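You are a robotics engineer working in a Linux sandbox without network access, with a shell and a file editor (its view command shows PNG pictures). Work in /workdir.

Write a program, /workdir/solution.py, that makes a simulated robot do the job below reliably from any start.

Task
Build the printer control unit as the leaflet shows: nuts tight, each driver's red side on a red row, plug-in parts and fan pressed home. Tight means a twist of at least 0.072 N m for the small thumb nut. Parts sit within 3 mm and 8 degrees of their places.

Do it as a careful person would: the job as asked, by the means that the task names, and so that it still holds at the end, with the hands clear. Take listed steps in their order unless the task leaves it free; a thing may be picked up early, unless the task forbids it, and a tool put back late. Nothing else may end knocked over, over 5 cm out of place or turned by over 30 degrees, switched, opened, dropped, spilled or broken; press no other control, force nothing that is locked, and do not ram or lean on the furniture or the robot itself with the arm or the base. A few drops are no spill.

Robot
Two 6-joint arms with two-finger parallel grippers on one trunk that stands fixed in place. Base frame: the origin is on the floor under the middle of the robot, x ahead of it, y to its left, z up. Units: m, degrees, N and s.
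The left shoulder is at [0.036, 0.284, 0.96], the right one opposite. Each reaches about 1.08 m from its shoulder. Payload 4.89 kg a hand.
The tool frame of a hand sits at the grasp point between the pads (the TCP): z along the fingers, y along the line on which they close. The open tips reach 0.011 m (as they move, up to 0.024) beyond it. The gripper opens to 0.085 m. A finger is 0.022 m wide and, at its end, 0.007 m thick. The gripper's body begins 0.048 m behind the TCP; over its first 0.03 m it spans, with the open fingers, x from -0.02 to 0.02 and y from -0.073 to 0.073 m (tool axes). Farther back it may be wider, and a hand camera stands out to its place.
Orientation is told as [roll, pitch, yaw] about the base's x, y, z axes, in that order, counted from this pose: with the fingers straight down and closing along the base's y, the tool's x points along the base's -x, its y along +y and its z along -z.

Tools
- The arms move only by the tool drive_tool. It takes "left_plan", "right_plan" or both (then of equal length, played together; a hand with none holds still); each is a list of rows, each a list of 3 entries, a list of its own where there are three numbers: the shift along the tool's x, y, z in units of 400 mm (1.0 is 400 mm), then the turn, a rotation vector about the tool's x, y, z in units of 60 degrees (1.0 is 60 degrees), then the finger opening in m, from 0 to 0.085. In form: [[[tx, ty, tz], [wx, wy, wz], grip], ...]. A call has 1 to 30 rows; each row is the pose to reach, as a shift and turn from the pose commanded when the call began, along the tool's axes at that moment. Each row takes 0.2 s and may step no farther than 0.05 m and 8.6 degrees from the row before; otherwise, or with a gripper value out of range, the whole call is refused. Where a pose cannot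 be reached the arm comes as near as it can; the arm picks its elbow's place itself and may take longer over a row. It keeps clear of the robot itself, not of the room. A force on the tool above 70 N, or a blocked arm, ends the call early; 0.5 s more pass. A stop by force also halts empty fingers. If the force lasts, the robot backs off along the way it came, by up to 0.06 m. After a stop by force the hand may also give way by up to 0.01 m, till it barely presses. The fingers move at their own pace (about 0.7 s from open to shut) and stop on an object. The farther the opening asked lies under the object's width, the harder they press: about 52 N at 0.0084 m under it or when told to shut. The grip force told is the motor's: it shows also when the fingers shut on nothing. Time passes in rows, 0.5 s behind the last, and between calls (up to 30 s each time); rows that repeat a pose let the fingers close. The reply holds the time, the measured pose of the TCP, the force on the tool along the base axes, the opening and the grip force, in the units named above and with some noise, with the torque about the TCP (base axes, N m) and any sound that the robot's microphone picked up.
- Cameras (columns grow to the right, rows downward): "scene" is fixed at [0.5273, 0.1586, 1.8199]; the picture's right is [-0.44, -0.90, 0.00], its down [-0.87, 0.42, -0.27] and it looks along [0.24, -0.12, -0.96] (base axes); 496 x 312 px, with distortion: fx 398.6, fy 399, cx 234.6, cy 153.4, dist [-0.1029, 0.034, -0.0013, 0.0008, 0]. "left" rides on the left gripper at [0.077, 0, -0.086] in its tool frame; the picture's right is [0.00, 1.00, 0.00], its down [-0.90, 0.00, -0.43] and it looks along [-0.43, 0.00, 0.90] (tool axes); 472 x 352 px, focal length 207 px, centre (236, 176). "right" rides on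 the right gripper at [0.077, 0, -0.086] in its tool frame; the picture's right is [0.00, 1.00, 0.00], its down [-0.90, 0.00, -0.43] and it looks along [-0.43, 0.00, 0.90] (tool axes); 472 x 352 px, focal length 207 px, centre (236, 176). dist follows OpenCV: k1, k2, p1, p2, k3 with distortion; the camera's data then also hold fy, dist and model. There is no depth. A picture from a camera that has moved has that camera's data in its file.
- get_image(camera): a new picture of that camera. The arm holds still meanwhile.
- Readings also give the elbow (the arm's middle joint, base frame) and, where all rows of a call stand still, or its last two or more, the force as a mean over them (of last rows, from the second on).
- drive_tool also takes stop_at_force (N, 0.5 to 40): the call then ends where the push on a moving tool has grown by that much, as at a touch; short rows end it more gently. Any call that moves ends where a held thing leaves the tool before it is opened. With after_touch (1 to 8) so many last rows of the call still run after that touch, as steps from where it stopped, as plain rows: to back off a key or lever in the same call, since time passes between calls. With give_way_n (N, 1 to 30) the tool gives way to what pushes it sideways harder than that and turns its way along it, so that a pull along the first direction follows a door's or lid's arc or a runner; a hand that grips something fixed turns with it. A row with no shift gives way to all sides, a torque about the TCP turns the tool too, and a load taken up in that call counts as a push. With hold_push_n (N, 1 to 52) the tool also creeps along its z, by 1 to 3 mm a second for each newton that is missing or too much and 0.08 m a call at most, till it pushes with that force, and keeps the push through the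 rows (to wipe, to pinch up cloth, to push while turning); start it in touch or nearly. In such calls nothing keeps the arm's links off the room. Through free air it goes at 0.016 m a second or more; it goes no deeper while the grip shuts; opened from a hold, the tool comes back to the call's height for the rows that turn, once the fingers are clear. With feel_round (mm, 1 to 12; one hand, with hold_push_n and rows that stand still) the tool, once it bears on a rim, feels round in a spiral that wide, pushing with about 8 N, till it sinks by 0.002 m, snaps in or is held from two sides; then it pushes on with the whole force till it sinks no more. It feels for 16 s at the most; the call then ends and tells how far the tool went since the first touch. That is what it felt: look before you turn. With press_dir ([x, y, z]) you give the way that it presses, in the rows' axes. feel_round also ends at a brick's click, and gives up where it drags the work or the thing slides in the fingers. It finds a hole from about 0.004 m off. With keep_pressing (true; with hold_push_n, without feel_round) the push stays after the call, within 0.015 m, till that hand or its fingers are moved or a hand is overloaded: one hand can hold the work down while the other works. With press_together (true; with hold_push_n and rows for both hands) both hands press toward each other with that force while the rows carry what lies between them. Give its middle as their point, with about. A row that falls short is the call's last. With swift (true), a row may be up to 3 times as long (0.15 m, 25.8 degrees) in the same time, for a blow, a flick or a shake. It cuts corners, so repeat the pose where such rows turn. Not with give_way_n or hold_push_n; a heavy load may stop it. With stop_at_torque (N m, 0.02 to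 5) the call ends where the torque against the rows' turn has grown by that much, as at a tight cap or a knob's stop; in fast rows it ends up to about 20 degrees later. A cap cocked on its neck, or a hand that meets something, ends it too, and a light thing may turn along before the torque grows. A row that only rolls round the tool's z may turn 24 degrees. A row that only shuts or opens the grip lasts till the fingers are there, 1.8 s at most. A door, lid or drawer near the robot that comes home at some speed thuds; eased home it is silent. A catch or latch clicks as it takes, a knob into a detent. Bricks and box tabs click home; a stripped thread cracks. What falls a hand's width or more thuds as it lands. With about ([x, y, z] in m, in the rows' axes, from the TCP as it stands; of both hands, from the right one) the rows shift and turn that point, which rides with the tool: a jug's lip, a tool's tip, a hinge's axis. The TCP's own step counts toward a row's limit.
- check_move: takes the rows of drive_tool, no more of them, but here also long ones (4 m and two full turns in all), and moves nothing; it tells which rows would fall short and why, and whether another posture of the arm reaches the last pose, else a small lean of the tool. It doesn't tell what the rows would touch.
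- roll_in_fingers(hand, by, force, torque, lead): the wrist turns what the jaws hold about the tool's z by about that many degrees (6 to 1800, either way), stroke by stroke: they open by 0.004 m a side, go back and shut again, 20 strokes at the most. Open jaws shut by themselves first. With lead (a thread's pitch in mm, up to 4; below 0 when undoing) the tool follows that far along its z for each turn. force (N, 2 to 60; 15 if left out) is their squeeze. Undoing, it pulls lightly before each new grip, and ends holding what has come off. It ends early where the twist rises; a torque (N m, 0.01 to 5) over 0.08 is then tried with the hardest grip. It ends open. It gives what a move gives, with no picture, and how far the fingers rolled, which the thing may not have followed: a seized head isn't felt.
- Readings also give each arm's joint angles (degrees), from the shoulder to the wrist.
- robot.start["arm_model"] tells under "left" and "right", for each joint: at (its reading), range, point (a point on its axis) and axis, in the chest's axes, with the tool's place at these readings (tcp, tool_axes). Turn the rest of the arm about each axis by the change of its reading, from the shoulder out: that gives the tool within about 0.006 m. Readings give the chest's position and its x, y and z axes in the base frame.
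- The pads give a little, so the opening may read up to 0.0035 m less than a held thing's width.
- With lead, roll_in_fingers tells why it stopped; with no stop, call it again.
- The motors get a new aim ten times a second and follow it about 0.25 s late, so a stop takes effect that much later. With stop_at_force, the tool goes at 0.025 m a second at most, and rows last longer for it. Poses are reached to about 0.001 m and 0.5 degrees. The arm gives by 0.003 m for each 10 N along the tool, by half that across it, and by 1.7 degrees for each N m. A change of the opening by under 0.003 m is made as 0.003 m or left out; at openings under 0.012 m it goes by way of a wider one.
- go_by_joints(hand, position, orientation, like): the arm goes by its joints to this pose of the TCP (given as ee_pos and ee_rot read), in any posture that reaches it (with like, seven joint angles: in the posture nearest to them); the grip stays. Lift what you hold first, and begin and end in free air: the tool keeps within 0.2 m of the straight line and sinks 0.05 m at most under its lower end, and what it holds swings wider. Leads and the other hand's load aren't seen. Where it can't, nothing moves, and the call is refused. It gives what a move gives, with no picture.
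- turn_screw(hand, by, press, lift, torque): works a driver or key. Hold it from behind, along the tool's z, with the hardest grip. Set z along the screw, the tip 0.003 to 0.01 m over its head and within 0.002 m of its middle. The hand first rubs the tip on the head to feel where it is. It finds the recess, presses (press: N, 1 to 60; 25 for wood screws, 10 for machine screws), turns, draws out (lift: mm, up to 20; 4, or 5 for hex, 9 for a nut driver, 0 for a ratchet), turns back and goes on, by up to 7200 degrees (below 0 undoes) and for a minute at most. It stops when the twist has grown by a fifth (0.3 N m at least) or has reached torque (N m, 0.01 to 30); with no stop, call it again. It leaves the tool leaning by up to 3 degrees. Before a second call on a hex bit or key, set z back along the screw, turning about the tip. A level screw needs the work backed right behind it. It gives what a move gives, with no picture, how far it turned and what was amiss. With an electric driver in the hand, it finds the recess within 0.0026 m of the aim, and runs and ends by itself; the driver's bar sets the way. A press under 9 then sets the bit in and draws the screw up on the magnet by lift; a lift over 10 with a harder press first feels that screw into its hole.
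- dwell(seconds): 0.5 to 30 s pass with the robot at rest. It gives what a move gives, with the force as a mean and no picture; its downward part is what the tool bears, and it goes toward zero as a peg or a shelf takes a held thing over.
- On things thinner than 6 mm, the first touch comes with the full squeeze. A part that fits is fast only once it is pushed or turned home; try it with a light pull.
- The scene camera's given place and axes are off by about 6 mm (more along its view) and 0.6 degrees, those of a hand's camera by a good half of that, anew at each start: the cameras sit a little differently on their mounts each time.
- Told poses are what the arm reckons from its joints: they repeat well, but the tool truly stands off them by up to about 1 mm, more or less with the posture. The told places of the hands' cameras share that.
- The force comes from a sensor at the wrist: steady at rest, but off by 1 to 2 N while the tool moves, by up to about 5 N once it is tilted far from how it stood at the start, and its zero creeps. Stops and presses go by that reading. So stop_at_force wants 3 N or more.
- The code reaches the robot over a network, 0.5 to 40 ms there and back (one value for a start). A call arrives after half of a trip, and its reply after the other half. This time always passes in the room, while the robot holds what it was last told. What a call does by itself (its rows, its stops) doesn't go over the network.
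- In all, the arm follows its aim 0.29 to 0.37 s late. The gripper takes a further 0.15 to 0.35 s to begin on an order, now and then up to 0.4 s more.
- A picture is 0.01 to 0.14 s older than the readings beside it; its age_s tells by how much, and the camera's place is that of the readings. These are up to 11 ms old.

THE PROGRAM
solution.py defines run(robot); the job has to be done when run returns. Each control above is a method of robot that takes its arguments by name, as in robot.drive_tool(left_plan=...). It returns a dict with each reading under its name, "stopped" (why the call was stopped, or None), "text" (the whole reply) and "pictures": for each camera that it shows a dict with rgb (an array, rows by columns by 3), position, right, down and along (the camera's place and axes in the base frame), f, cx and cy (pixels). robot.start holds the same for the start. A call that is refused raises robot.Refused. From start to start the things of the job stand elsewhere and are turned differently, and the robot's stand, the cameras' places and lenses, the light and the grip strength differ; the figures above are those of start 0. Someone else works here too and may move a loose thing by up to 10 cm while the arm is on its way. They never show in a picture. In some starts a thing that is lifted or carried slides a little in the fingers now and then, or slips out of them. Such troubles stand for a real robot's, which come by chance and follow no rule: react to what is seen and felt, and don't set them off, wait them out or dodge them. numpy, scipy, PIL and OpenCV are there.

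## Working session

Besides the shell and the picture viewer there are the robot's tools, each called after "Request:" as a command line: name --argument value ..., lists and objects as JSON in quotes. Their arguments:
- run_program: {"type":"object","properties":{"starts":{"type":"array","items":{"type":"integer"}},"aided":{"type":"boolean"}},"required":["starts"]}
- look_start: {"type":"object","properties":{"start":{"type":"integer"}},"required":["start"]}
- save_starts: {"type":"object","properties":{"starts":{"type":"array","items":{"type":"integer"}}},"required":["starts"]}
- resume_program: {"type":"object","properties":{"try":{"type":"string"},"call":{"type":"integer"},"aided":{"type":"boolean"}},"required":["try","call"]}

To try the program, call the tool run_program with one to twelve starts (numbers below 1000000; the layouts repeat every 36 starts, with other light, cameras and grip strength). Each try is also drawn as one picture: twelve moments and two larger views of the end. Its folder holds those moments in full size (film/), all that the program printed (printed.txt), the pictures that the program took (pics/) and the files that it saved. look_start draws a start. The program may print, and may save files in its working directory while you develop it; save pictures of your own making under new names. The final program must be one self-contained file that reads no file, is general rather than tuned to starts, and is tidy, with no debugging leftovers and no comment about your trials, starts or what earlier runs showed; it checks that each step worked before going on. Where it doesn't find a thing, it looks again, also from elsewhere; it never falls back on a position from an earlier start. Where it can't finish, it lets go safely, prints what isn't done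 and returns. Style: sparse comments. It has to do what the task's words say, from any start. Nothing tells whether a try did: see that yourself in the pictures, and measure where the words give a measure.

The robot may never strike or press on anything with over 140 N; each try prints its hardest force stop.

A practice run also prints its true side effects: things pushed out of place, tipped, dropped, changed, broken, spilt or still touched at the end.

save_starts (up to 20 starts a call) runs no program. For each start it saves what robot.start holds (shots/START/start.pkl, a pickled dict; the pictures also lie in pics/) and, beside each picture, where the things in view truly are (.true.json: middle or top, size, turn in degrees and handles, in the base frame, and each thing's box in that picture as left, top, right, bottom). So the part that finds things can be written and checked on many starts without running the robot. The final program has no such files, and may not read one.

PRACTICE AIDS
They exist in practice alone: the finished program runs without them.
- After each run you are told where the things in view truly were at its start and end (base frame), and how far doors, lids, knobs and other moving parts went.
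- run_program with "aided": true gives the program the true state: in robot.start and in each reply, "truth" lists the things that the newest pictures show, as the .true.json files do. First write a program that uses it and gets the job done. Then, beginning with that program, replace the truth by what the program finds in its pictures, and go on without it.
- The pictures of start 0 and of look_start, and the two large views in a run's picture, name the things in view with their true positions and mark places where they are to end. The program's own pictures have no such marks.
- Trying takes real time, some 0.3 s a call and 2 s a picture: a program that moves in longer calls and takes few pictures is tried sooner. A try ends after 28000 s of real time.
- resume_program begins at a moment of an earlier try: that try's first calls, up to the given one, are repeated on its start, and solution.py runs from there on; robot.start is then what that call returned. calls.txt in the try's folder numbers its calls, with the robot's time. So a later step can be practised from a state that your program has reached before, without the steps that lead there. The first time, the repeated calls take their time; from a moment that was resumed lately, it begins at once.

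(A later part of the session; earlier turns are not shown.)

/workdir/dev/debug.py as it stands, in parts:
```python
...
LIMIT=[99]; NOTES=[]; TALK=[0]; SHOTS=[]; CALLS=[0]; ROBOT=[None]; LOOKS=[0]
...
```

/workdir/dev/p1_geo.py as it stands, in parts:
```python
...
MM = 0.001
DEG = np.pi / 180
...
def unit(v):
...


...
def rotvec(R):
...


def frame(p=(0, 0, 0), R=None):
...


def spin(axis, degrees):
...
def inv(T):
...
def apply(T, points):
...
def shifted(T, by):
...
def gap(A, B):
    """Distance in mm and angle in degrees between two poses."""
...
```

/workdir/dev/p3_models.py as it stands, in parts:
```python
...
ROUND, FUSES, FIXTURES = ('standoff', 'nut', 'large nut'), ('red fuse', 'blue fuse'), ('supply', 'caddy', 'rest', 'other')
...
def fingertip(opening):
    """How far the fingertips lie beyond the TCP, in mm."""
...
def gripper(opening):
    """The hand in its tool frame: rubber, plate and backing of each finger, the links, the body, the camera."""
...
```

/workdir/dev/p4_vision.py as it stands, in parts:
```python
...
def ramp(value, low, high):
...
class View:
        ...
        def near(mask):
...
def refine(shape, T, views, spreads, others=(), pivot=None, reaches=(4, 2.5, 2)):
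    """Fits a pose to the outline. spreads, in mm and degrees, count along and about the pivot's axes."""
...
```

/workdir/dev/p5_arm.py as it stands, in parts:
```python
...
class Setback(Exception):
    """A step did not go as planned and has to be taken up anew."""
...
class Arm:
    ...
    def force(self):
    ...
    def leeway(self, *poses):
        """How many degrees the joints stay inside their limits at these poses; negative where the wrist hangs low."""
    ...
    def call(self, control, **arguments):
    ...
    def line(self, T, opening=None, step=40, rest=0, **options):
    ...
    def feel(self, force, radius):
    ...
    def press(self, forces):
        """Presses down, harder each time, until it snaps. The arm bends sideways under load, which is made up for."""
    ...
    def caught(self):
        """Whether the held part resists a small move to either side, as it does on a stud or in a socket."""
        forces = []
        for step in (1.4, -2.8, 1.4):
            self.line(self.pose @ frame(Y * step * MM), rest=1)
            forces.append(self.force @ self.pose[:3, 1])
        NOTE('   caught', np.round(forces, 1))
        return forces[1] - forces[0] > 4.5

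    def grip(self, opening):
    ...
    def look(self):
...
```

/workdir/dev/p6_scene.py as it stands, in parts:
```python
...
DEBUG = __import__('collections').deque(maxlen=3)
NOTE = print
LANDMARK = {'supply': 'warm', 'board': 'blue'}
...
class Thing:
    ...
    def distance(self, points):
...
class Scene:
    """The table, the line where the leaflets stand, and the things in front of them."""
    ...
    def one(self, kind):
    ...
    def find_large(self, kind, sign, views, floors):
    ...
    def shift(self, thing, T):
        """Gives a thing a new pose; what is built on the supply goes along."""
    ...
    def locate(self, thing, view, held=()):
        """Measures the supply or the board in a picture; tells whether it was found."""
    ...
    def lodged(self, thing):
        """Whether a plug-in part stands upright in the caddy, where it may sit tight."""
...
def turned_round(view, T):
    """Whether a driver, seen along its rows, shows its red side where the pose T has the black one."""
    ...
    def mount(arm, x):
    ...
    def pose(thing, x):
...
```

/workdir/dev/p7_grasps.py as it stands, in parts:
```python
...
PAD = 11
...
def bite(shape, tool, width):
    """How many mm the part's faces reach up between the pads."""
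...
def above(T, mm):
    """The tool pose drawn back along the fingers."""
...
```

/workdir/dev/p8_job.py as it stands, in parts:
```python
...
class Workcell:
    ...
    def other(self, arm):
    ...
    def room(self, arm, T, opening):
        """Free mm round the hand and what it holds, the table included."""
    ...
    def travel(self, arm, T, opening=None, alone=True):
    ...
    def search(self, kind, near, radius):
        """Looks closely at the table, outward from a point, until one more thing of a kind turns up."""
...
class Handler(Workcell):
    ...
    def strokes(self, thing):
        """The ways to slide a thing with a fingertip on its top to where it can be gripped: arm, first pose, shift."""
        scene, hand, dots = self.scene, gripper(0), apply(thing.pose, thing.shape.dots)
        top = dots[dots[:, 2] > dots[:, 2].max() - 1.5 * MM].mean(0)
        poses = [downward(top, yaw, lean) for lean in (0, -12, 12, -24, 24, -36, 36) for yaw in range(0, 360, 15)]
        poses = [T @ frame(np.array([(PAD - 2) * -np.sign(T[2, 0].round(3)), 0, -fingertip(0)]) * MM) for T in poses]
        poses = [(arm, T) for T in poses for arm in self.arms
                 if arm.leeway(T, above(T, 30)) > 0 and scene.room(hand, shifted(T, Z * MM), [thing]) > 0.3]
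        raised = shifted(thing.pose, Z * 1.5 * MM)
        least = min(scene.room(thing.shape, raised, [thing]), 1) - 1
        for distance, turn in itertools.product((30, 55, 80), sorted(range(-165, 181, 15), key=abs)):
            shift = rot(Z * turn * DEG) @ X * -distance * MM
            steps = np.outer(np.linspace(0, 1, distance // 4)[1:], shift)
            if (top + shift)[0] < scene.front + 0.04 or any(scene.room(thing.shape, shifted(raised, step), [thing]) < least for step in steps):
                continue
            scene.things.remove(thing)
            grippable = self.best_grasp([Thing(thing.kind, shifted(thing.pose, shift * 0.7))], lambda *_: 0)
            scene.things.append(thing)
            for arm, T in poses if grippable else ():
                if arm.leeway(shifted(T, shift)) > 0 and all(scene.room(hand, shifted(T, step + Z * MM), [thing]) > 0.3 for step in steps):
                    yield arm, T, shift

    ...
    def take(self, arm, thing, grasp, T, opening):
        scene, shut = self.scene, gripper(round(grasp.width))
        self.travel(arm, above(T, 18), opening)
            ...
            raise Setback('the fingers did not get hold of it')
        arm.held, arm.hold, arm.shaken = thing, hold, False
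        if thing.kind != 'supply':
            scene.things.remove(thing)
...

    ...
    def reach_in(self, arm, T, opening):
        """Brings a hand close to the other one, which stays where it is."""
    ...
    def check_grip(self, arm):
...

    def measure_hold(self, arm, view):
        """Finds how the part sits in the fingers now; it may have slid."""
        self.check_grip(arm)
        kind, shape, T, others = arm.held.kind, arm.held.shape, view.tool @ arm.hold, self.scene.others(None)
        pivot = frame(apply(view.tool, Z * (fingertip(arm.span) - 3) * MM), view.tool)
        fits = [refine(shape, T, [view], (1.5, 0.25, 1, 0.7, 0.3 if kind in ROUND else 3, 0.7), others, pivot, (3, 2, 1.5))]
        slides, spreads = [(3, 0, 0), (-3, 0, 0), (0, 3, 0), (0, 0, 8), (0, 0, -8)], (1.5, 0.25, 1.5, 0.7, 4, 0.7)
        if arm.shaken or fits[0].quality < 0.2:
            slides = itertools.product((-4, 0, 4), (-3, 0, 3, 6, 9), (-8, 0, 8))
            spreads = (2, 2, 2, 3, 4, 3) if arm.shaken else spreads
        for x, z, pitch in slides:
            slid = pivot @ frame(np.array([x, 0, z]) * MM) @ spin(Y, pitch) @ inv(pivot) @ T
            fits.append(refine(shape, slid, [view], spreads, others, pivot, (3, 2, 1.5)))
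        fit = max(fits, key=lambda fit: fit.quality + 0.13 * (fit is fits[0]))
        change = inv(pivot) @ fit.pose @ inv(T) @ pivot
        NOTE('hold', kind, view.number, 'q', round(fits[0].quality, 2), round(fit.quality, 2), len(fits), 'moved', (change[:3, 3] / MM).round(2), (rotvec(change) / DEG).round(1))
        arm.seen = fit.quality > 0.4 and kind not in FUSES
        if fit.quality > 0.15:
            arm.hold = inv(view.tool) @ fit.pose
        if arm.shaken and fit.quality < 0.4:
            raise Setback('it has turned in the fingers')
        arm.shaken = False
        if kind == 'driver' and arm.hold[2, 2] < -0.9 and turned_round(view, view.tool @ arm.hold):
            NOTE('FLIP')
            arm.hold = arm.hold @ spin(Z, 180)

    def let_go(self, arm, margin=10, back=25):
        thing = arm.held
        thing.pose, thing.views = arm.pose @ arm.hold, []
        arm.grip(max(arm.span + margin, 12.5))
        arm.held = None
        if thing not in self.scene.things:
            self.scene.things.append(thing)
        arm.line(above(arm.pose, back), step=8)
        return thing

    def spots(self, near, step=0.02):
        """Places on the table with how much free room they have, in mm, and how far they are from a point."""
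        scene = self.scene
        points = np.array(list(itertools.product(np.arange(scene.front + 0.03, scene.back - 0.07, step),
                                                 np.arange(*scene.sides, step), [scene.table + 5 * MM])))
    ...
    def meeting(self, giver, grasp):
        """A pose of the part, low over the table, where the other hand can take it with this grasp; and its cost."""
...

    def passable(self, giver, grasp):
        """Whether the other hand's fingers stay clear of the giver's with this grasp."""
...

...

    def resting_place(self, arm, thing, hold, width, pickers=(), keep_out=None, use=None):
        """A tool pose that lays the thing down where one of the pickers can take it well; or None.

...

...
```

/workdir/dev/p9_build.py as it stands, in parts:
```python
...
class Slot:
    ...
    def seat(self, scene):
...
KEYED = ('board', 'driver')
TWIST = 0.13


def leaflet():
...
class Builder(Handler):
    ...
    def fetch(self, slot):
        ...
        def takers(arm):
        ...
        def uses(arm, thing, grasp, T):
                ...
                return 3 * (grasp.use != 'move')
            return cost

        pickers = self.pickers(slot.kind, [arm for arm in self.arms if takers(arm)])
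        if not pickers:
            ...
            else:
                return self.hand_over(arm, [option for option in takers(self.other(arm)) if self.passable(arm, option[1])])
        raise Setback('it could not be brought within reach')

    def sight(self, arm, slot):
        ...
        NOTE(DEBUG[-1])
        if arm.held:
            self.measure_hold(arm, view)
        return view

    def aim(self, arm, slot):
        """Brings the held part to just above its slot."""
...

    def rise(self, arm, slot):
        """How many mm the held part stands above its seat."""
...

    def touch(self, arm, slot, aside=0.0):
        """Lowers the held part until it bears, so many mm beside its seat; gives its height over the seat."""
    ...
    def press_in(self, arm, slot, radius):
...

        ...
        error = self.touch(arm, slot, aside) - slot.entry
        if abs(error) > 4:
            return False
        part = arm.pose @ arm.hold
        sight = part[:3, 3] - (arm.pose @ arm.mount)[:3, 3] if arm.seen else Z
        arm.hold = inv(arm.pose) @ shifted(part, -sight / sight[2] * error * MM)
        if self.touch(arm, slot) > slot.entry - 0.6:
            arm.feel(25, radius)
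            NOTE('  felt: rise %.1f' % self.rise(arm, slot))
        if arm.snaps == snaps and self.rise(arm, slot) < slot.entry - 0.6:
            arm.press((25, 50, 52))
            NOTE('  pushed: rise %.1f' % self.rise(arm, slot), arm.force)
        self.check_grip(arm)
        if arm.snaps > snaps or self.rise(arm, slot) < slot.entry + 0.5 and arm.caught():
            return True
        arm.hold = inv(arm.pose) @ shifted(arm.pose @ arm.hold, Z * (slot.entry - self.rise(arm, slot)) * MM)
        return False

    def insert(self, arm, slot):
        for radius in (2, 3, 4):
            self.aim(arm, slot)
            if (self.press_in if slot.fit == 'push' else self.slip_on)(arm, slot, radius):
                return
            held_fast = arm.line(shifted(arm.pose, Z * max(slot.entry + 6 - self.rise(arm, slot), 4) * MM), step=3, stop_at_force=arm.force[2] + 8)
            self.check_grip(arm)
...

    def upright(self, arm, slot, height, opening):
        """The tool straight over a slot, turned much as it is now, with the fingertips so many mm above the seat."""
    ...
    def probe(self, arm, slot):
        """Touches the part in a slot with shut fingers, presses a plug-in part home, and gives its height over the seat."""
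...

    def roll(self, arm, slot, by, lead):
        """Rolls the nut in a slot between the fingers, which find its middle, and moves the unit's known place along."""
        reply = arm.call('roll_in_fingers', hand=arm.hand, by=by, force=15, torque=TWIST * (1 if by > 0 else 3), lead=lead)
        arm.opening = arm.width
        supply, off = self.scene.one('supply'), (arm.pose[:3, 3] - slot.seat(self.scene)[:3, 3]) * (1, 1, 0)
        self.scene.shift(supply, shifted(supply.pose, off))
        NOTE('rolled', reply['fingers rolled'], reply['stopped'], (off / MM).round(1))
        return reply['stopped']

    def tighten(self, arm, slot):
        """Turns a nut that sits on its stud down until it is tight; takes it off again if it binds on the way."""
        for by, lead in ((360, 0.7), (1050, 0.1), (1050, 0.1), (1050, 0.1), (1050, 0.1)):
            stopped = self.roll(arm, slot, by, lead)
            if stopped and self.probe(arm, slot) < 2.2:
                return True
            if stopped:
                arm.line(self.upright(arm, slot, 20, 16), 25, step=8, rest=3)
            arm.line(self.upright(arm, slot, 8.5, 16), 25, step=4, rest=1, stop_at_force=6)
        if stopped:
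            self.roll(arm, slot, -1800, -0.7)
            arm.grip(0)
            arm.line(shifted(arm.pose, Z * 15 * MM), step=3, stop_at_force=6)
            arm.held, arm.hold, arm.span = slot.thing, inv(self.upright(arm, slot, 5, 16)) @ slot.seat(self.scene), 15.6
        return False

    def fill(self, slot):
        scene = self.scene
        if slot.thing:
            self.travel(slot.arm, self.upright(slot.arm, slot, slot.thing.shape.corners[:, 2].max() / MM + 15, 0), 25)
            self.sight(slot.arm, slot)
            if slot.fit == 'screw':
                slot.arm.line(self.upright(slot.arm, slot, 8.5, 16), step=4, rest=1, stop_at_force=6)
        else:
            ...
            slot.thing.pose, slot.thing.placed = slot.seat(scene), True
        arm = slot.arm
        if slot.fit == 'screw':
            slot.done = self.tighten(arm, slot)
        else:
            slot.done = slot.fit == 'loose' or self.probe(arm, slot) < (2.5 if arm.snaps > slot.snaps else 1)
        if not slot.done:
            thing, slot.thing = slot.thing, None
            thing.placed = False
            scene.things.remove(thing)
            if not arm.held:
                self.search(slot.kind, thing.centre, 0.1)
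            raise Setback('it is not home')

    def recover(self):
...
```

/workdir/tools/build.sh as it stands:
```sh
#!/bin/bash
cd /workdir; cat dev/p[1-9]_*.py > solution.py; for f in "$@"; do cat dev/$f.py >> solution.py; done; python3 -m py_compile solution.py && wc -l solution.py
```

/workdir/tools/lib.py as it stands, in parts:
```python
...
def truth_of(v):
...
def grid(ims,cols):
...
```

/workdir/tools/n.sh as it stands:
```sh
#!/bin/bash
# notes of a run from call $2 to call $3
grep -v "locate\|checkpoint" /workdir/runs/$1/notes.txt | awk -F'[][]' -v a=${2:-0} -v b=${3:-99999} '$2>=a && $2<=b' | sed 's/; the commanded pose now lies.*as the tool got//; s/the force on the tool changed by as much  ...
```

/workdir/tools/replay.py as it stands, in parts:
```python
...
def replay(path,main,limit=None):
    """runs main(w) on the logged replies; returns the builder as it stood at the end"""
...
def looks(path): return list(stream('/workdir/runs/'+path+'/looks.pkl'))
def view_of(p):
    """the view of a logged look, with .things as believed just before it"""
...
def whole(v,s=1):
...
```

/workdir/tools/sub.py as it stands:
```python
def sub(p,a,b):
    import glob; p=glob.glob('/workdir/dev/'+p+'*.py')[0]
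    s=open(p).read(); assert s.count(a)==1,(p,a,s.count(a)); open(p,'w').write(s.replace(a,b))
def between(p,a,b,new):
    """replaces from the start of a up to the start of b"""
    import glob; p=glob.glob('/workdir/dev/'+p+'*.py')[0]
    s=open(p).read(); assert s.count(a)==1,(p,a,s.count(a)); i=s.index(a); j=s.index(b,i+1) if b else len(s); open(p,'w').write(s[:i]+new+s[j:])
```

```bash
cd /workdir && python3 - <<'E'
exec(open('tools/sub.py').read())
# fingertip stroke: the lower edge goes on the part
sub('p8',"(PAD - 2) * -np.sign(T[2, 0].round(3))","(PAD - 2) * np.sign(T[2, 0].round(3))")
# lodged things may be set down as they are
sub('p9',"""            return cost

        pickers = self.pickers(slot.kind""","""            return 5 if cost is None and self.scene.lodged(thing) else cost

        pickers = self.pickers(slot.kind""")
# relay turned by a quarter
sub('p8',"""        arm.held, arm.hold, arm.shaken = thing, hold, False
        if thing.kind != 'supply':""","""        if thing.kind == 'relay' and abs(hold[1, 2]) < 0.3 and (arm.width > 15.5) != (abs(hold[1, 0]) > 0.7):
            NOTE('QUARTER')
            hold, arm.span = hold @ spin(Z, 90), arm.width
        arm.held, arm.hold, arm.shaken = thing, hold, False
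        if thing.kind != 'supply':""")
between('p8','    def measure_hold','    def let_go','''    def measure_hold(self, arm, view):
        """Finds how the part sits in the fingers now; it may have slid, and a fuse rocks on its narrow head."""
        self.check_grip(arm)
        kind, shape, T, others = arm.held.kind, arm.held.shape, view.tool @ arm.hold, self.scene.others(None)
        pivot = frame(apply(view.tool, Z * (fingertip(arm.span) - 4) * MM), view.tool)
        rocks = kind in FUSES and arm.span < 8
        roll, pitch = 6 if rocks else 0.7, 0.3 if kind in ROUND else 3
        fits = [refine(shape, T, [view], (1.5, 0.25, 1, roll, pitch, 0.7), others, pivot, (3, 2, 1.5))]
        slides, spreads = [(3, 0, 0), (-3, 0, 0), (0, 3, 0)], (1.5, 0.25, 1.5, roll, 4, 0.7)
        if arm.shaken or fits[0].quality < 0.2:
            slides = itertools.product((-4, 0, 4), (-3, 0, 3, 6, 9), (-8, 0, 8))
            spreads = (2, 2, 2, max(roll, 3), 4, 3) if arm.shaken else spreads
        elif kind not in FUSES:
            slides += [(0, 0, 8), (0, 0, -8)]
        starts = [frame(np.array([x, 0, z]) * MM) @ spin(Y, pitch) for x, z, pitch in slides]
        for start in starts + [spin(X, 8), spin(X, -8)] * rocks:
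            fit = refine(shape, pivot @ start @ inv(pivot) @ T, [view], spreads, others, pivot, (3, 2, 1.5))
            fits += [fit] * bool(bite(shape, inv(fit.pose) @ view.tool, arm.span) > 1 or arm.shaken)
        fit = max(fits, key=lambda fit: fit.quality + 0.13 * (fit is fits[0]))
        change = inv(pivot) @ fit.pose @ inv(T) @ pivot
        NOTE('hold', kind, view.number, 'q', round(fits[0].quality, 2), round(fit.quality, 2), len(fits), 'moved', (change[:3, 3] / MM).round(2), (rotvec(change) / DEG).round(1), 'w %.1f' % arm.width)
        arm.seen = fit.quality > 0.4 and kind not in FUSES
        if fit.quality > 0.15:
            arm.hold = inv(view.tool) @ fit.pose
        if arm.shaken and fit.quality < 0.4:
            raise Setback('it has turned in the fingers')
        arm.shaken = False
        if kind == 'driver' and arm.hold[2, 2] < -0.9 and turned_round(view, view.tool @ arm.hold):
            NOTE('FLIP')
            arm.hold = arm.hold @ spin(Z, 180)

    def inspect(self, arm, R):
        """Measures the held part against a bare patch of the table, with the tool turned as given."""
        points, free, far = self.spots(arm.pose[:3, 3])
        centre = apply(arm.hold, arm.held.shape.centre)
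        for k, back in itertools.product(np.argsort(far / 100 + 5 * ramp(free, 35, 10))[:60], (45, 75, 105)):
            T = frame(points[k] - R @ (centre + unit(centre - arm.mount[:3, 3]) * back * MM), R)
            if arm.leeway(T) > 0 and self.room(arm, T, arm.span) > 10:
                self.travel(arm, T)
                return self.measure_hold(arm, arm.look())
        return self.measure_hold(arm, arm.look())

''')
between('p8','    def passable','    def resting_place','''    def fitted(self, giver, grasp):
        """The other hand's tool pose on the part, drawn back until its fingers clear the giver's; or None."""
        own = gripper(round(giver.span))
        for tool in (above(grasp.tool, short) for short in (0, 0.7, 1.4, 2.1, 2.8)):
            fingers = [apply(giver.hold @ tool, gripper(round(grasp.width + margin)).dots) for margin in (0, 12)]
            if own.distance(np.concatenate(fingers)).min() > 1.2 * MM and bite(giver.held.shape, tool, grasp.width) > 3.2:
                return tool
        return None

    def hand_over(self, giver, grasps):
        """Passes the part to the other hand, which takes it with one of the grasps."""
        taker, thing = self.other(giver), giver.held
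        options = [(self.fitted(giver, grasp), cost + grasp.cost, grasp) for cost, grasp in grasps]
        options = [(cost + gap(tool, grasp.tool)[0], grasp) for tool, cost, grasp in options if tool is not None]
        options = [(self.meeting(giver, grasp), cost, grasp) for cost, grasp in sorted(options, key=lambda option: option[0])[:8]]
        options = [(found[0] + cost, found[1], grasp) for found, cost, grasp in options if found]
        if not options:
            raise Setback('the hands cannot meet')
        _, P, grasp = min(options, key=lambda option: option[0])
        self.travel(giver, P @ inv(giver.hold))
        self.measure_hold(giver, giver.look())
        tool, opening = self.fitted(giver, grasp), grasp.width + 12
        if tool is None:
            raise Setback('it has slid too far into the fingers to be passed on')
        T = giver.pose @ giver.hold @ tool
        self.reach_in(taker, above(T, 45), opening)
        self.check_grip(giver)
        taker.line(above(T, 16), step=12, rest=1)
        fit = refine(thing.shape, T @ inv(tool), [taker.look()], (1, 1.5, 1, 1, 1, 1),
                     [(gripper(round(giver.span)), giver.pose)], T @ frame(Z * 20 * MM), (3, 2, 1.5))
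        NOTE('taker', 'q %.2f' % fit.quality, 'support %.0f' % fit.support, (fit.x[:3] / MM).round(1), (fit.x[3:] / DEG).round(1), 'short %.1f' % gap(tool, grasp.tool)[0])
        if fit.quality > 0.25:
            T = T @ frame(Y * np.clip(fit.x[1], -2.5 * MM, 2.5 * MM))
        touched = taker.line(T, step=4, rest=1, stop_at_force=4)
        off = apply(inv(T), taker.pose[:3, 3]) / MM
        taker.span = grasp.width
        if off[2] > -2:
            if touched or abs(off[1]) > 0.4:
                taker.line(above(T, bool(touched) * (1 - off[2])), rest=1)
            off = apply(inv(T), taker.pose[:3, 3]) / MM
            taker.grip(0)
        NOTE('handover', 'touched', bool(touched), off.round(1), 'width %.1f of %.1f' % (taker.width, grasp.width), giver.force, taker.force)
        if not taker.fitting:
            taker.grip(opening)
            taker.line(above(T, 50), step=12)
            raise Setback('the other hand did not get hold of it')
        giver.grip(max(giver.span + 12, 13))
        giver.held, taker.held, taker.hold, taker.shaken = None, thing, frame(off * (-MM, 0, -MM)) @ inv(tool), False
        giver.line(above(giver.pose, 50), step=12)
        self.check_grip(taker)
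        return taker

''')
sub('p9',"self.hand_over(arm, [option for option in takers(self.other(arm)) if self.passable(arm, option[1])])","self.hand_over(arm, takers(self.other(arm)))")
sub('p9',"""        if arm.held:
            self.measure_hold(arm, view)
        return view
""","""        if arm.held and (arm.held.kind not in FUSES or arm.shaken):
            self.measure_hold(arm, view)
""")
sub('p9',"""        for radius in (2, 3, 4):
            self.aim(arm, slot)
""","""        for radius in (2, 3, 4):
            if slot.kind in FUSES or slot.fit == 'push' and radius > 2:
                self.inspect(arm, self.hover(arm, slot, True)[:3, :3])
            self.aim(arm, slot)
""")
between('p9','    def aim(self','    def rise','''    def hover(self, arm, slot, choose):
        """The tool pose that holds the part just above its slot, on the seat chosen before or on the best one now."""
        berth = self.berth(arm, slot, inv(arm.hold), arm.span)
        if not berth:
            raise Setback('it cannot be set in as it is held')
        slot.turn = berth[1] if choose else slot.turn
        return shifted(slot.seat(self.scene) @ inv(arm.hold), Z * (slot.entry + 3) * MM)

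    def aim(self, arm, slot):
        """Brings the held part to just above its slot."""
        for attempt in range(6):
            hover = self.hover(arm, slot, attempt == 0)
            off, turned = gap(arm.pose, hover)
            if attempt == 0 or off > 12 or turned > 8:
                self.travel(arm, shifted(hover, Z * 7 * MM))
            else:
                if off < 1.2 and turned < 1.5:
                    return
                arm.line(hover, step=5, rest=1)
            self.sight(arm, slot)
        raise Setback('it does not keep still in the fingers')

''')
between('p9',"        if abs(error) > 4:","    def insert",'''        part = arm.pose @ arm.hold
        sight = part[:3, 3] - (arm.pose @ arm.mount)[:3, 3] if arm.seen else Z
        arm.hold = inv(arm.pose) @ shifted(part, -sight / sight[2] * np.clip(error, -4, 4) * MM)
        if abs(error) > 4:
            return False
        if self.touch(arm, slot) > slot.entry - 0.6:
            arm.feel(25, radius)
            NOTE('  felt: rise %.1f' % self.rise(arm, slot))
        rise = self.rise(arm, slot)
        entered = arm.snaps > snaps or rise < slot.entry - 0.6 or rise < slot.entry + 0.5 and arm.caught()
        if entered and arm.snaps == snaps:
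            arm.press((25, 50, 52))
            NOTE('  pushed: rise %.1f' % self.rise(arm, slot), arm.force)
        self.check_grip(arm)
        if arm.snaps > snaps or entered and self.rise(arm, slot) < slot.entry - 0.6 and arm.caught():
            return True
        arm.hold = inv(arm.pose) @ shifted(arm.pose @ arm.hold, Z * (min(rise, slot.entry) - self.rise(arm, slot)) * MM)
        return False

''')
sub('p5',"        return forces[1] - forces[0] > 4.5","        return forces[1] - forces[0] > 3 + 1.2 * max(self.force[2], 0)")
sub('p5',"NOTE('   caught', np.round(forces, 1))","NOTE('   caught', np.round(forces, 1), self.force[2])")
between('p9','    def roll(self','    def fill(self','''    def roll(self, arm, slot, by, lead):
        """Rolls the nut in a slot between the fingers, which find its middle, and moves the unit's known place along."""
        reply = arm.call('roll_in_fingers', hand=arm.hand, by=by, force=15, torque=TWIST * (1 if by > 0 else 3), lead=lead)
        arm.opening = arm.width
        supply, off = self.scene.one('supply'), (arm.pose[:3, 3] - slot.seat(self.scene)[:3, 3]) * (1, 1, 0)
        self.scene.shift(supply, shifted(supply.pose, off))
        NOTE('rolled', reply['fingers rolled'], reply['stopped'], (off / MM).round(1), 'z %.1f' % (arm.pose[2, 3] / MM))
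        return reply['stopped'], abs(reply['fingers rolled'])

    def tighten(self, arm, slot):
        """Turns a nut down until it is seated and twice in a row won't turn; takes it off again if it binds on the way."""
        height, bound = NUT_GRIP, False
        for by, lead in [(360, 0.7)] + [(1050, 0.05)] * 7:
            stopped, rolled = self.roll(arm, slot, by, lead)
            confirmed, bound = bound and rolled < 120, 'twist' in str(stopped)
            if bound and confirmed and abs(height - NUT_GRIP) < 2.2:
                return True
            if stopped:
                height = NUT_GRIP + min(self.probe(arm, slot), 4)
                arm.line(self.upright(arm, slot, 22, 16), 25, step=8, rest=3)
            arm.line(self.upright(arm, slot, height if stopped else NUT_GRIP, 16), 25, step=4, rest=1, stop_at_force=6)
        if bound:
            self.roll(arm, slot, -1800, -0.7)
            arm.grip(0)
            arm.line(shifted(arm.pose, Z * 15 * MM), step=3, stop_at_force=6)
            arm.held, arm.hold, arm.span = slot.thing, inv(self.upright(arm, slot, 5, 16)) @ slot.seat(self.scene), 15.6
        return False

''')
sub('p9',"TWIST = 0.13\n","TWIST = 0.13\nNUT_GRIP = 9  # mm from a nut's seat to the fingertips, which have to clear the sockets\n")
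sub('p9',"slot.arm.line(self.upright(slot.arm, slot, 8.5, 16)","slot.arm.line(self.upright(slot.arm, slot, NUT_GRIP, 16)")
sub('p9',"""        else:
            slot.done = slot.fit == 'loose' or self.probe(arm, slot) < (2.5 if arm.snaps > slot.snaps else 1)
        if not slot.done:
            thing, slot.thing = slot.thing, None
            thing.placed = False
            scene.things.remove(thing)
            if not arm.held:
                self.search(slot.kind, thing.centre, 0.1)
""","""        elif slot.fit == 'push':
            rise = self.probe(arm, slot)
        slot.done = rise < (2.5 if arm.snaps > slot.snaps else 1)
        if not slot.done:
            thing, slot.thing = slot.thing, None
            thing.placed = False
            if np.isfinite(rise):
                thing.pose = shifted(thing.pose, Z * rise * MM)
            else:
                scene.things.remove(thing)
                if not arm.held:
                    self.search(slot.kind, thing.centre, 0.1)
""")
sub('p9',"""        arm = slot.arm
        if slot.fit == 'screw':
            slot.done = self.tighten(arm, slot)
""","""        arm, rise = slot.arm, 0
        if slot.fit == 'screw' and not self.tighten(arm, slot):
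            rise = np.inf
""")
E
grep -n "passable" dev/*.py tools/*.py; sed -n '/def fill/,/def recover/p' dev/p9_build.py; tools/n.sh 022_start23 49 135 150 | head -30;  grep -A3 -B3 "did not get hold" runs/022_start4/notes.txt runs/022_start18/notes.txt | grep -v "fuse\|checkpoint" | cut -c1-170 | head -20
```

```text
    def fill(self, slot):
        scene = self.scene
        if slot.thing:
            self.travel(slot.arm, self.upright(slot.arm, slot, slot.thing.shape.corners[:, 2].max() / MM + 15, 0), 25)
            self.sight(slot.arm, slot)
            if slot.fit == 'screw':
                slot.arm.line(self.upright(slot.arm, slot, NUT_GRIP, 16), step=4, rest=1, stop_at_force=6)
        else:
            if not any(arm.spans(slot.point(scene.one('supply').pose)) for arm in self.arms):
                self.position_supply()
            slot.arm = self.fetch(slot)
            slot.snaps = slot.arm.snaps
            self.insert(slot.arm, slot)
            slot.thing = self.let_go(slot.arm, 6, 0 if slot.fit == 'screw' else 12)
            slot.thing.pose, slot.thing.placed = slot.seat(scene), True
        arm, rise = slot.arm, 0
        if slot.fit == 'screw' and not self.tighten(arm, slot):
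            rise = np.inf
        elif slot.fit == 'push':
            rise = self.probe(arm, slot)
        slot.done = rise < (2.5 if arm.snaps > slot.snaps else 1)
        if not slot.done:
            thing, slot.thing = slot.thing, None
            thing.placed = False
            if np.isfinite(rise):
                thing.pose = shifted(thing.pose, Z * rise * MM)
            else:
                scene.things.remove(thing)
                if not arm.held:
                    self.search(slot.kind, thing.centre, 0.1)
            raise Setback('it is not home')

    def recover(self):
[49] === slot 0 standoff
[54] descent standoff set lowest False touched False early -0.4 [-0.6  0.   1.2]
[55] grip width 12.9 of 12.9
[58] hold standoff 16 q 0.48 0.48 6 moved [ 0.62 -0.01  0.26] [-0. -0. -0.]
[60] hold standoff 17 q 0.43 0.43 6 moved [-0.35  0.01 -0.02] [-0. -0.  0.]
[64] touch standoff 0.0 rise 16.9 [-0.4  0.3]
[65]    |  ['the right tool went since the first touch: [0.0013, -0.001, 0.0]']
[66]   felt: rise 17.0
[69] hold standoff 18 q 0.44 0.44 6 moved [0.15 0.   0.14] [-0. -0. -0.]
[71] hold standoff 19 q 0.45 0.45 6 moved [-0.1   0.04  0.03] [ 0. -0. -0.]
[72] touch standoff 0.0 rise 17.1 [0.2 0.2]
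[73]    | stopped in row 3: it sank and bears again, or is held from two sides ['the right tool went since the first touch: [-0.0016, 0.0037, -0.0057]
[73]   felt: rise 11.3
[76] SETBACK standoff Moved('the supply is not where it was') sight
[112] gone standoff
[123] descent standoff set lowest False touched False early -0.2 [-0.5 -0.3  0.2]
[124] grip width 12.9 of 12.9
[127] hold standoff 37 q 0.44 0.44 6 moved [ 0.55 -0.01  0.31] [-0. -0.  0.]
[129] hold standoff 38 q 0.46 0.46 6 moved [-0.49 -0.   -0.12] [-0.  0. -0.]
[133] touch standoff 0.0 rise -0.5 [ 0.  -0.2]
[135] === slot 1 standoff
runs/022_start4/notes.txt-[87] === slot 0 standoff
runs/022_start4/notes.txt-[92] descent standoff set lowest False touched False early 0.2 [ 0.   0.5 -0.1]
runs/022_start4/notes.txt-[93] grip width 0.0 of 12.9
runs/022_start4/notes.txt:[95] SETBACK standoff Setback('the fingers did not get hold of it') take
runs/022_start4/notes.txt-[102] descent standoff set lowest False touched False early 0.1 [-0.4  0.3  0.1]
runs/022_start4/notes.txt-[103] grip width 12.9 of 12.9
runs/022_start4/notes.txt-[106] ('locate', 'supply', 0.8603550594472135, 125.72296211405204, (0.08950221820436209, 0.08272803932098725))
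--
runs/022_start4/notes.txt-[456] grip width 0.0 of 19.2
runs/022_start4/notes.txt-[466] grip width 19.1 of 19.2
--
runs/022_start18/notes.txt-[135] === slot 6 nut
runs/022_start18/notes.txt-[140] descent nut set lowest False touched True early 4.9 [-0.2  0.3  0.5]
runs/022_start18/notes.txt-[141] grip width 30.4 of 15.6
runs/022_start18/notes.txt:[143] SETBACK nut Setback('the fingers did not get hold of it') take
runs/022_start18/notes.txt-[148] descent nut set lowest False touched False early -0.8 [0.2 0.  0.2]
runs/022_start18/notes.txt-[149] grip width 16.0 of 15.6
runs/022_start18/notes.txt-[152] ('locate', 'supply', 0.7572862335276555, 150.4623094636486, (0.6836258898993718, 0.052130792552133556))
--
runs/022_start18/notes.txt-[516] grip width 35.2 of 21.4
```

```bash
cd /workdir && grep locate runs/022_start23/notes.txt | sed -n 1,8p | cut -c1-140; python3 - <<'E'
exec(open('tools/replay.py').read())
ims=[]
for run,calls in (('022_start23',(58,60,69,76,127)),('022_start18',(138,))):
    for p in looks(run):
        if p['call'] in calls or run=='022_start18' and 136<=p['call']<=139:
            v=view_of(p); ims.append(whole(v))
            t=[t for t in truth_of(v) if t['name']=='power supply']; s=[t for t in v.things if t.kind=='supply'][0]
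            print(p['call'],t and (t[0]['centre'],t[0]['yaw']),s.pose[:3,3],np.degrees(np.arctan2(s.pose[1,0],s.pose[0,0])).round(1))
grid(ims[:6],3)
E
```

```text
[58] ('locate', 'supply', 0.34472594385729627, 65.14159949460054, (1.751653626222975, 0.4776220189604339))
[60] ('locate', 'supply', 0.33491282669531197, 60.85481596843941, (0.662430995313892, 0.08298752321216828))
[69] ('locate', 'supply', 0.40427197841385887, 77.02391682063538, (0.8118224113995609, 0.049118442349749485))
[71] ('locate', 'supply', 0.34862272615381057, 62.892167844624645, (0.2416611170635498, 0.04055566067353201))
[127] ('locate', 'supply', 0.7015768531318305, 132.86367997571676, (0.7357250580788863, 0.06284726525589367))
[129] ('locate', 'supply', 0.683387961235721, 123.41201023152495, (0.2287748169478879, 0.028305523426572013))
[144] ('locate', 'supply', 0.7237643981871232, 119.4738605651148, (0.4997808979513021, 0.025433055419544038))
[146] ('locate', 'supply', 0.7294639070787557, 114.92381251557958, (0.39739136791632534, 0.036850189779808896))
58 ([0.749, -0.148, 0.758], 94.0) [ 0.7471 -0.1372  0.729 ] 94.7
60 ([0.749, -0.148, 0.758], 94.0) [ 0.7478 -0.1388  0.7291] 94.2
69 ([0.748, -0.148, 0.758], 94.0) [ 0.7483 -0.1391  0.7287] 94.1
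76 ([0.748, -0.15, 0.758], 93.0) [ 0.748  -0.1396  0.7285] 94.1
127 ([0.748, -0.15, 0.758], 93.0) [ 0.7478 -0.1499  0.7292] 93.4
137 ([0.743, -0.055, 0.758], -106.0) [ 0.7425 -0.055   0.73  ] -105.8
```

View /workdir/v/a.png

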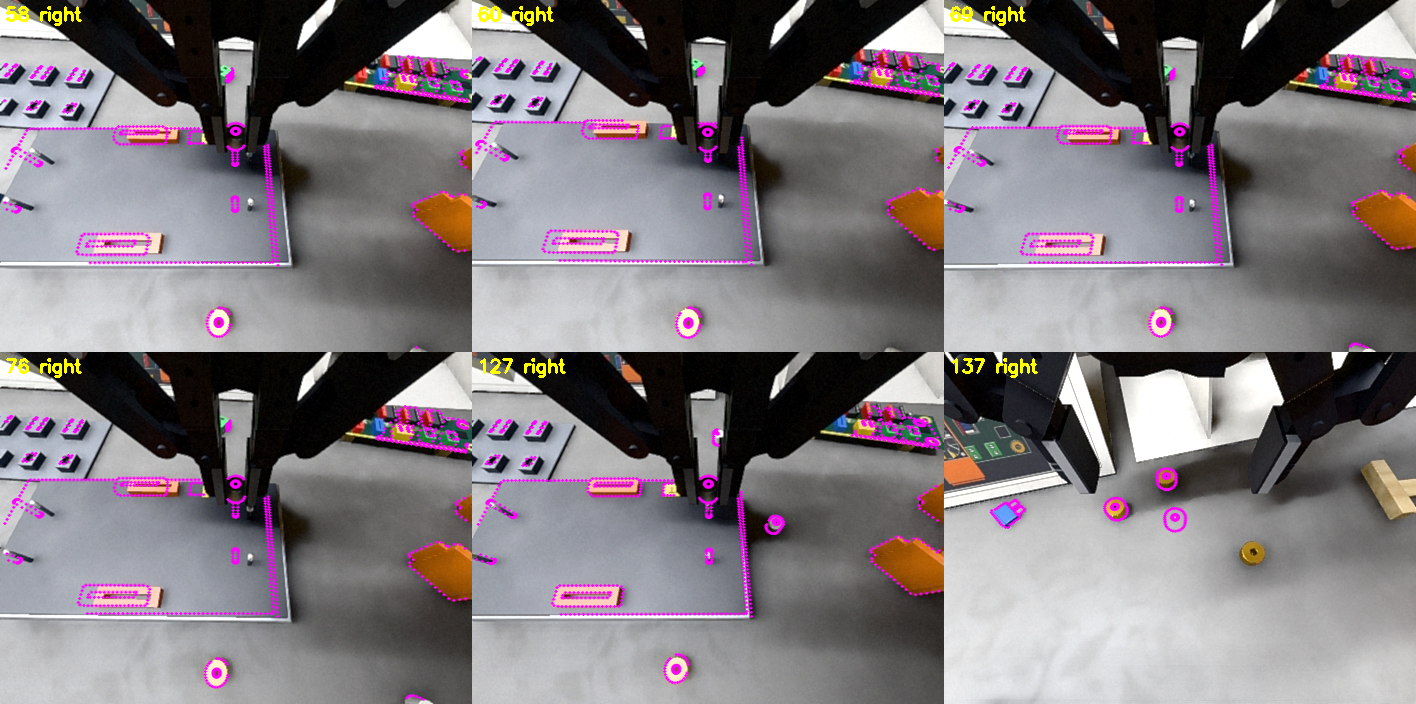

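```bash
cd /workdir && python3 - <<'E'
exec(open('tools/sub.py').read())
between('p6','    def locate(self','    def plan_view','''    def locate(self, thing, view, held=()):
        """Measures the supply or the board in a picture; tells whether it was found."""
        def fitted(T):
            return refine(thing.shape, T, [view], (3, 3, 1, lean, lean, 1.5), self.others(thing) + list(held), reaches=(6, 4, 2.5, 2))

        lean = 0.15 if thing.placed else 1
        fit = near = fitted(thing.pose)
        if near.quality < 0.55:
            starts = [thing.pose @ frame(axis * step * MM) for axis in (X, Y) for step in (-14, -7, 7, 14)]
            T = self.find_large(thing.kind, LANDMARK[thing.kind], [view], [thing.pose[2, 3]])
            starts += [T] * int(T is not None and not (thing.placed and gap(T, thing.pose)[1] > 60))
            fit = max([near] + [fitted(T) for T in starts], key=lambda fit: fit.support * (1.2 if fit is near else 1))
        DEBUG.append(('locate', thing.kind, fit.quality, fit.support, gap(fit.pose, thing.pose)))
        if fit.quality > 0.36 and fit.support > 60 or fit is near and fit.quality > 0.5 and fit.support > 25:
            self.shift(thing, fit.pose)
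            thing.views = [view]
            return True
        return False

''')
E
cat runs/022*/notes.txt | grep locate | python3 -c "
import sys,re,numpy as np
for k in ('supply','board'):
    pass
L=[re.findall(r\"'(\w+)', ([\d.]+), ([\d.]+)\",l)[0] for l in sys.stdin]
for k in ('supply','board'):
    a=np.array([(float(q),float(s)) for n,q,s in L if n==k]); print(k,len(a),np.percentile(a[:,0],[0,3,10,25,50]).round(2),np.percentile(a[:,1],[0,3,10,25,50]).round())
"
python3 - <<'E'
exec(open('/workdir/tools/replay.py').read())
for p in looks('022_start23'):
    if p['call'] in (49,48,47,58,76):
        v=view_of(p); sc=Scene(); sc.things=v.things; sc.table=0.729; sc.back=0.98; t=time.time()
        print(p['call'],sc.locate(sc.one('supply'),v),DEBUG[-1],sc.one('supply').pose[:3,3],round(time.time()-t,1))
E
cat > dev/g8.py <<'E'
SKIP=(5,6,7,8,9,10,11,12,15,18); LIMIT[0]=8
E
tools/build.sh debug g5 g8
```

```text
supply 83 [0.33 0.37 0.63 0.7  0.76] [ 47.  62.  76.  89. 119.]
board 111 [0.41 0.44 0.49 0.53 0.59] [ 60.  66.  86. 123. 206.]
49 True ('locate', 'supply', 0.7090442054793716, 150.2561179213967, (10.154894052328407, 0.7698272985545026)) [ 0.7477 -0.1479  0.7288] 0.4
58 True ('locate', 'supply', 0.6615559389595503, 136.92272988821156, (10.350022812153906, 0.31707686260559864)) [ 0.7484 -0.1474  0.7291] 0.3
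76 True ('locate', 'supply', 0.6484847477484355, 131.81622575843772, (10.142037728342661, 0.8542284376429337)) [ 0.7476 -0.1498  0.7289] 0.4
2374 solution.py
```

Request:
run_program --starts '[18,23,4,30]' --aided true

```text
start 18: the program ran to its end; ended at 814 s after 302 calls; force stops 3, the hardest at 215 N; side effects: cu caddy is still touched; cu fuse red does not stay where it was left; picture: runs/023_start18/film.png
truly, at the start (base frame, m): power supply middle [0.743, -0.055, 0.758], turned -106.0 degrees; printer mainboard middle [0.893, -0.343, 0.747], turned -97.0 degrees; nylon standoff middle [0.942, 0.162, 0.736], turned -53.0 degrees; nylon standoff middle [0.75, 0.285, 0.736], turned 100.0 degrees; nylon standoff middle [0.89, -0.006, 0.736], turned 86.0 degrees; nylon standoff middle [0.725, 0.246, 0.736], turned -172.0 degrees; small thumb nut middle [0.934, -0.073, 0.736], turned -65.0 degrees; small thumb nut middle [0.953, -0.117, 0.736], turned 126.0 degrees; small thumb nut middle [0.914, -0.115, 0.736], turned -150.0 degrees; small thumb nut middle [0.731, -0.43, 0.736], turned 32.0 degrees; stepper driver middle [0.751, 0.129, 0.737], turned -34.0 degrees; stepper driver middle [0.763, 0.229, 0.737], turned -129.0 degrees; stepper driver middle [0.719, 0.177, 0.737], turned 152.0 degrees; stepper driver middle [0.718, 0.357, 0.737], turned -162.0 degrees; red fuse middle [0.846, 0.156, 0.747], turned 2.0 degrees; blue fuse middle [0.956, 0.014, 0.732], turned -53.0 degrees
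truly, at the end (base frame, m): power supply middle [0.739, -0.116, 0.758], turned -105.0 degrees; printer mainboard middle [0.739, -0.116, 0.783], turned -105.0 degrees; nylon standoff middle [0.701, -0.188, 0.772], turned -76.0 degrees; nylon standoff middle [0.737, -0.197, 0.772], turned 86.0 degrees; nylon standoff middle [0.777, -0.044, 0.772], turned 178.0 degrees; small thumb nut middle [0.934, -0.073, 0.736], turned -65.0 degrees; small thumb nut middle [0.914, -0.115, 0.736], turned -150.0 degrees; small thumb nut middle [0.731, -0.43, 0.736], turned 32.0 degrees; stepper driver middle [0.752, 0.14, 0.737], turned -18.0 degrees; stepper driver middle [0.763, 0.229, 0.737], turned -129.0 degrees; stepper driver middle [0.719, 0.177, 0.737], turned 152.0 degrees; stepper driver middle [0.718, 0.357, 0.737], turned -162.0 degrees; red fuse middle [0.743, 0.091, 0.761], turned -86.0 degrees; blue fuse middle [0.876, 0.032, 0.75], turned -69.0 degrees; yellow relay middle [0.913, 0.353, 0.737], turned -57.0 degrees; green terminal plug middle [0.653, 0.132, 0.736], turned -70.0 degrees
not done 13 red fuse the fingers did not get hold of it
8 setbacks; done 5

start 23: the program ran to its end; ended at 615 s after 324 calls; force stops 0; side effects: none; picture: runs/023_start23/film.png
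truly, at the start (base frame, m): power supply middle [0.79, -0.226, 0.758], turned 94.0 degrees; printer mainboard middle [0.924, -0.403, 0.747], turned -98.0 degrees; nylon standoff middle [0.65, -0.351, 0.736], turned 29.0 degrees; nylon standoff middle [0.881, -0.179, 0.736], turned -174.0 degrees; nylon standoff middle [0.705, -0.054, 0.736], turned -151.0 degrees; nylon standoff middle [0.896, -0.233, 0.736], turned 143.0 degrees; small thumb nut middle [0.673, -0.421, 0.736], turned -8.0 degrees; small thumb nut middle [0.684, -0.55, 0.736], turned -2.0 degrees; small thumb nut middle [0.662, -0.212, 0.736], turned 92.0 degrees; small thumb nut middle [0.894, -0.543, 0.736], turned -176.0 degrees; stepper driver middle [0.805, 0.203, 0.737], turned -101.0 degrees; stepper driver middle [0.926, 0.167, 0.737], turned -178.0 degrees; stepper driver middle [0.754, 0.196, 0.737], turned -78.0 degrees; stepper driver middle [0.777, 0.079, 0.737], turned 141.0 degrees; blue fuse middle [0.732, 0.006, 0.732], turned -170.0 degrees; yellow relay middle [0.694, 0.125, 0.737], turned 172.0 degrees
truly, at the end (base frame, m): power supply middle [0.749, -0.15, 0.758], turned 95.0 degrees; printer mainboard middle [0.749, -0.15, 0.783], turned 95.0 degrees; nylon standoff middle [0.737, -0.23, 0.772], turned 170.0 degrees; small thumb nut middle [0.673, -0.421, 0.736], turned -8.0 degrees; small thumb nut middle [0.684, -0.55, 0.736], turned -2.0 degrees; small thumb nut middle [0.662, -0.212, 0.736], turned 92.0 degrees; small thumb nut middle [0.894, -0.543, 0.736], turned -176.0 degrees; stepper driver middle [0.805, 0.203, 0.737], turned -101.0 degrees; stepper driver middle [0.754, 0.196, 0.737], turned -78.0 degrees; stepper driver middle [0.777, 0.079, 0.737],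 turned 141.0 degrees; red fuse middle [0.768, -0.198, 0.791], turned 95.0 degrees; blue fuse middle [0.766, -0.175, 0.791], turned 95.0 degrees; yellow relay middle [0.766, -0.148, 0.795], turned 95.0 degrees; green terminal plug middle [0.919, -0.186, 0.736], turned 59.0 degrees; green terminal plug middle [0.762, -0.097, 0.792], turned 95.0 degrees; orange fan bridge middle [0.77, -0.426, 0.752], turned -137.0 degrees
0 setbacks; done 9

start 4: the program ran to its end; ended at 665 s after 357 calls; force stops 0; side effects: none; picture: runs/023_start4/film.png
truly, at the start (base frame, m): power supply middle [0.86, -0.1, 0.758], turned -90.0 degrees; printer mainboard middle [0.772, -0.339, 0.747], turned -123.0 degrees; nylon standoff middle [0.768, -0.048, 0.736], turned 80.0 degrees; nylon standoff middle [0.679, 0.005, 0.736], turned -43.0 degrees; nylon standoff middle [0.939, 0.274, 0.736], turned 25.0 degrees; small thumb nut middle [0.695, -0.166, 0.736], turned -27.0 degrees; small thumb nut middle [0.653, -0.298, 0.736], turned -99.0 degrees; small thumb nut middle [0.735, -0.097, 0.736], turned 89.0 degrees; small thumb nut middle [0.932, -0.309, 0.736], turned -159.0 degrees; stepper driver middle [0.801, 0.287, 0.737], turned -40.0 degrees; stepper driver middle [0.727, 0.129, 0.737], turned -70.0 degrees; stepper driver middle [0.765, -0.154, 0.737], turned 95.0 degrees; stepper driver middle [0.74, -0.007, 0.737], turned 99.0 degrees; red fuse middle [0.925, 0.183, 0.732], turned 176.0 degrees; blue fuse middle [0.703, 0.049, 0.732], turned 178.0 degrees; yellow relay middle [0.912, 0.112, 0.742], turned -55.0 degrees
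truly, at the end (base frame, m): power supply middle [0.802, -0.089, 0.758], turned -90.0 degrees; printer mainboard middle [0.803, -0.089, 0.783], turned -90.0 degrees; nylon standoff middle [0.783, -0.167, 0.772], turned 16.0 degrees; nylon standoff middle [0.822, -0.01, 0.772], turned 70.0 degrees; nylon standoff middle [0.784, -0.009, 0.772], turned -105.0 degrees; small thumb nut middle [0.695, -0.166, 0.736], turned -27.0 degrees; small thumb nut middle [0.653, -0.298, 0.736], turned -99.0 degrees; small thumb nut middle [0.709, -0.034, 0.736], turned 85.0 degrees; small thumb nut middle [0.932, -0.309, 0.736], turned -159.0 degrees; stepper driver middle [0.801, 0.287, 0.737], turned -40.0 degrees; stepper driver middle [0.727, 0.129, 0.737], turned -70.0 degrees; stepper driver middle [0.72, -0.266, 0.737], turned 95.0 degrees; stepper driver middle [0.76, 0.195, 0.737], turned 160.0 degrees; red fuse middle [0.788, -0.039, 0.791], turned 90.0 degrees; blue fuse middle [0.788, -0.062, 0.791], turned -90.0 degrees; yellow relay middle [0.786, -0.089, 0.795], turned 90.0 degrees
1 setbacks; done 9

start 30: the program ran to its end; ended at 576 s after 317 calls; force stops 0; side effects: none; picture: runs/023_start30/film.png
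truly, at the start (base frame, m): power supply middle [0.86, -0.05, 0.758], turned -90.0 degrees; printer mainboard middle [0.877, -0.286, 0.747], turned -85.0 degrees; nylon standoff middle [0.687, -0.016, 0.736], turned -146.0 degrees; nylon standoff middle [0.766, -0.136, 0.736], turned -39.0 degrees; nylon standoff middle [0.702, -0.081, 0.736], turned -66.0 degrees; nylon standoff middle [0.811, 0.332, 0.736], turned 58.0 degrees; small thumb nut middle [0.688, -0.198, 0.736], turned 30.0 degrees; small thumb nut middle [0.939, -0.211, 0.736], turned 152.0 degrees; small thumb nut middle [0.748, -0.178, 0.736], turned -29.0 degrees; small thumb nut middle [0.95, -0.131, 0.736], turned 66.0 degrees; stepper driver middle [0.856, 0.346, 0.737], turned -31.0 degrees; stepper driver middle [0.919, 0.091, 0.737], turned -18.0 degrees; stepper driver middle [0.708, 0.028, 0.737], turned -102.0 degrees; stepper driver middle [0.649, 0.131, 0.737], turned 147.0 degrees; red fuse middle [0.751, 0.213, 0.732], turned 70.0 degrees; blue fuse middle [0.905, 0.209, 0.734], turned -2.0 degrees
truly, at the end (base frame, m): power supply middle [0.801, -0.038, 0.758], turned -89.0 degrees; printer mainboard middle [0.802, -0.038, 0.783], turned -89.0 degrees; nylon standoff middle [0.819, 0.042, 0.772], turned -55.0 degrees; small thumb nut middle [0.688, -0.198, 0.736], turned 30.0 degrees; small thumb nut middle [0.939, -0.211, 0.736], turned 152.0 degrees; small thumb nut middle [0.748, -0.178, 0.736], turned -29.0 degrees; small thumb nut middle [0.95, -0.131, 0.736], turned 66.0 degrees; stepper driver middle [0.856, 0.346, 0.737], turned -31.0 degrees; stepper driver middle [0.919, 0.091, 0.737], turned -18.0 degrees; stepper driver middle [0.708, 0.028, 0.737], turned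 -102.0 degrees; stepper driver middle [0.649, 0.131, 0.737], turned 147.0 degrees; yellow relay middle [0.785, -0.038, 0.795], turned 91.0 degrees; green terminal plug middle [0.786, -0.089, 0.792], turned -89.0 degrees; green terminal plug middle [0.753, 0.129, 0.736], turned -25.0 degrees; orange fan bridge middle [0.708, -0.337, 0.752], turned -131.0 degrees; black crank handle middle [0.73, 0.5, 0.743], turned -90.0 degrees
0 setbacks; done 9
```

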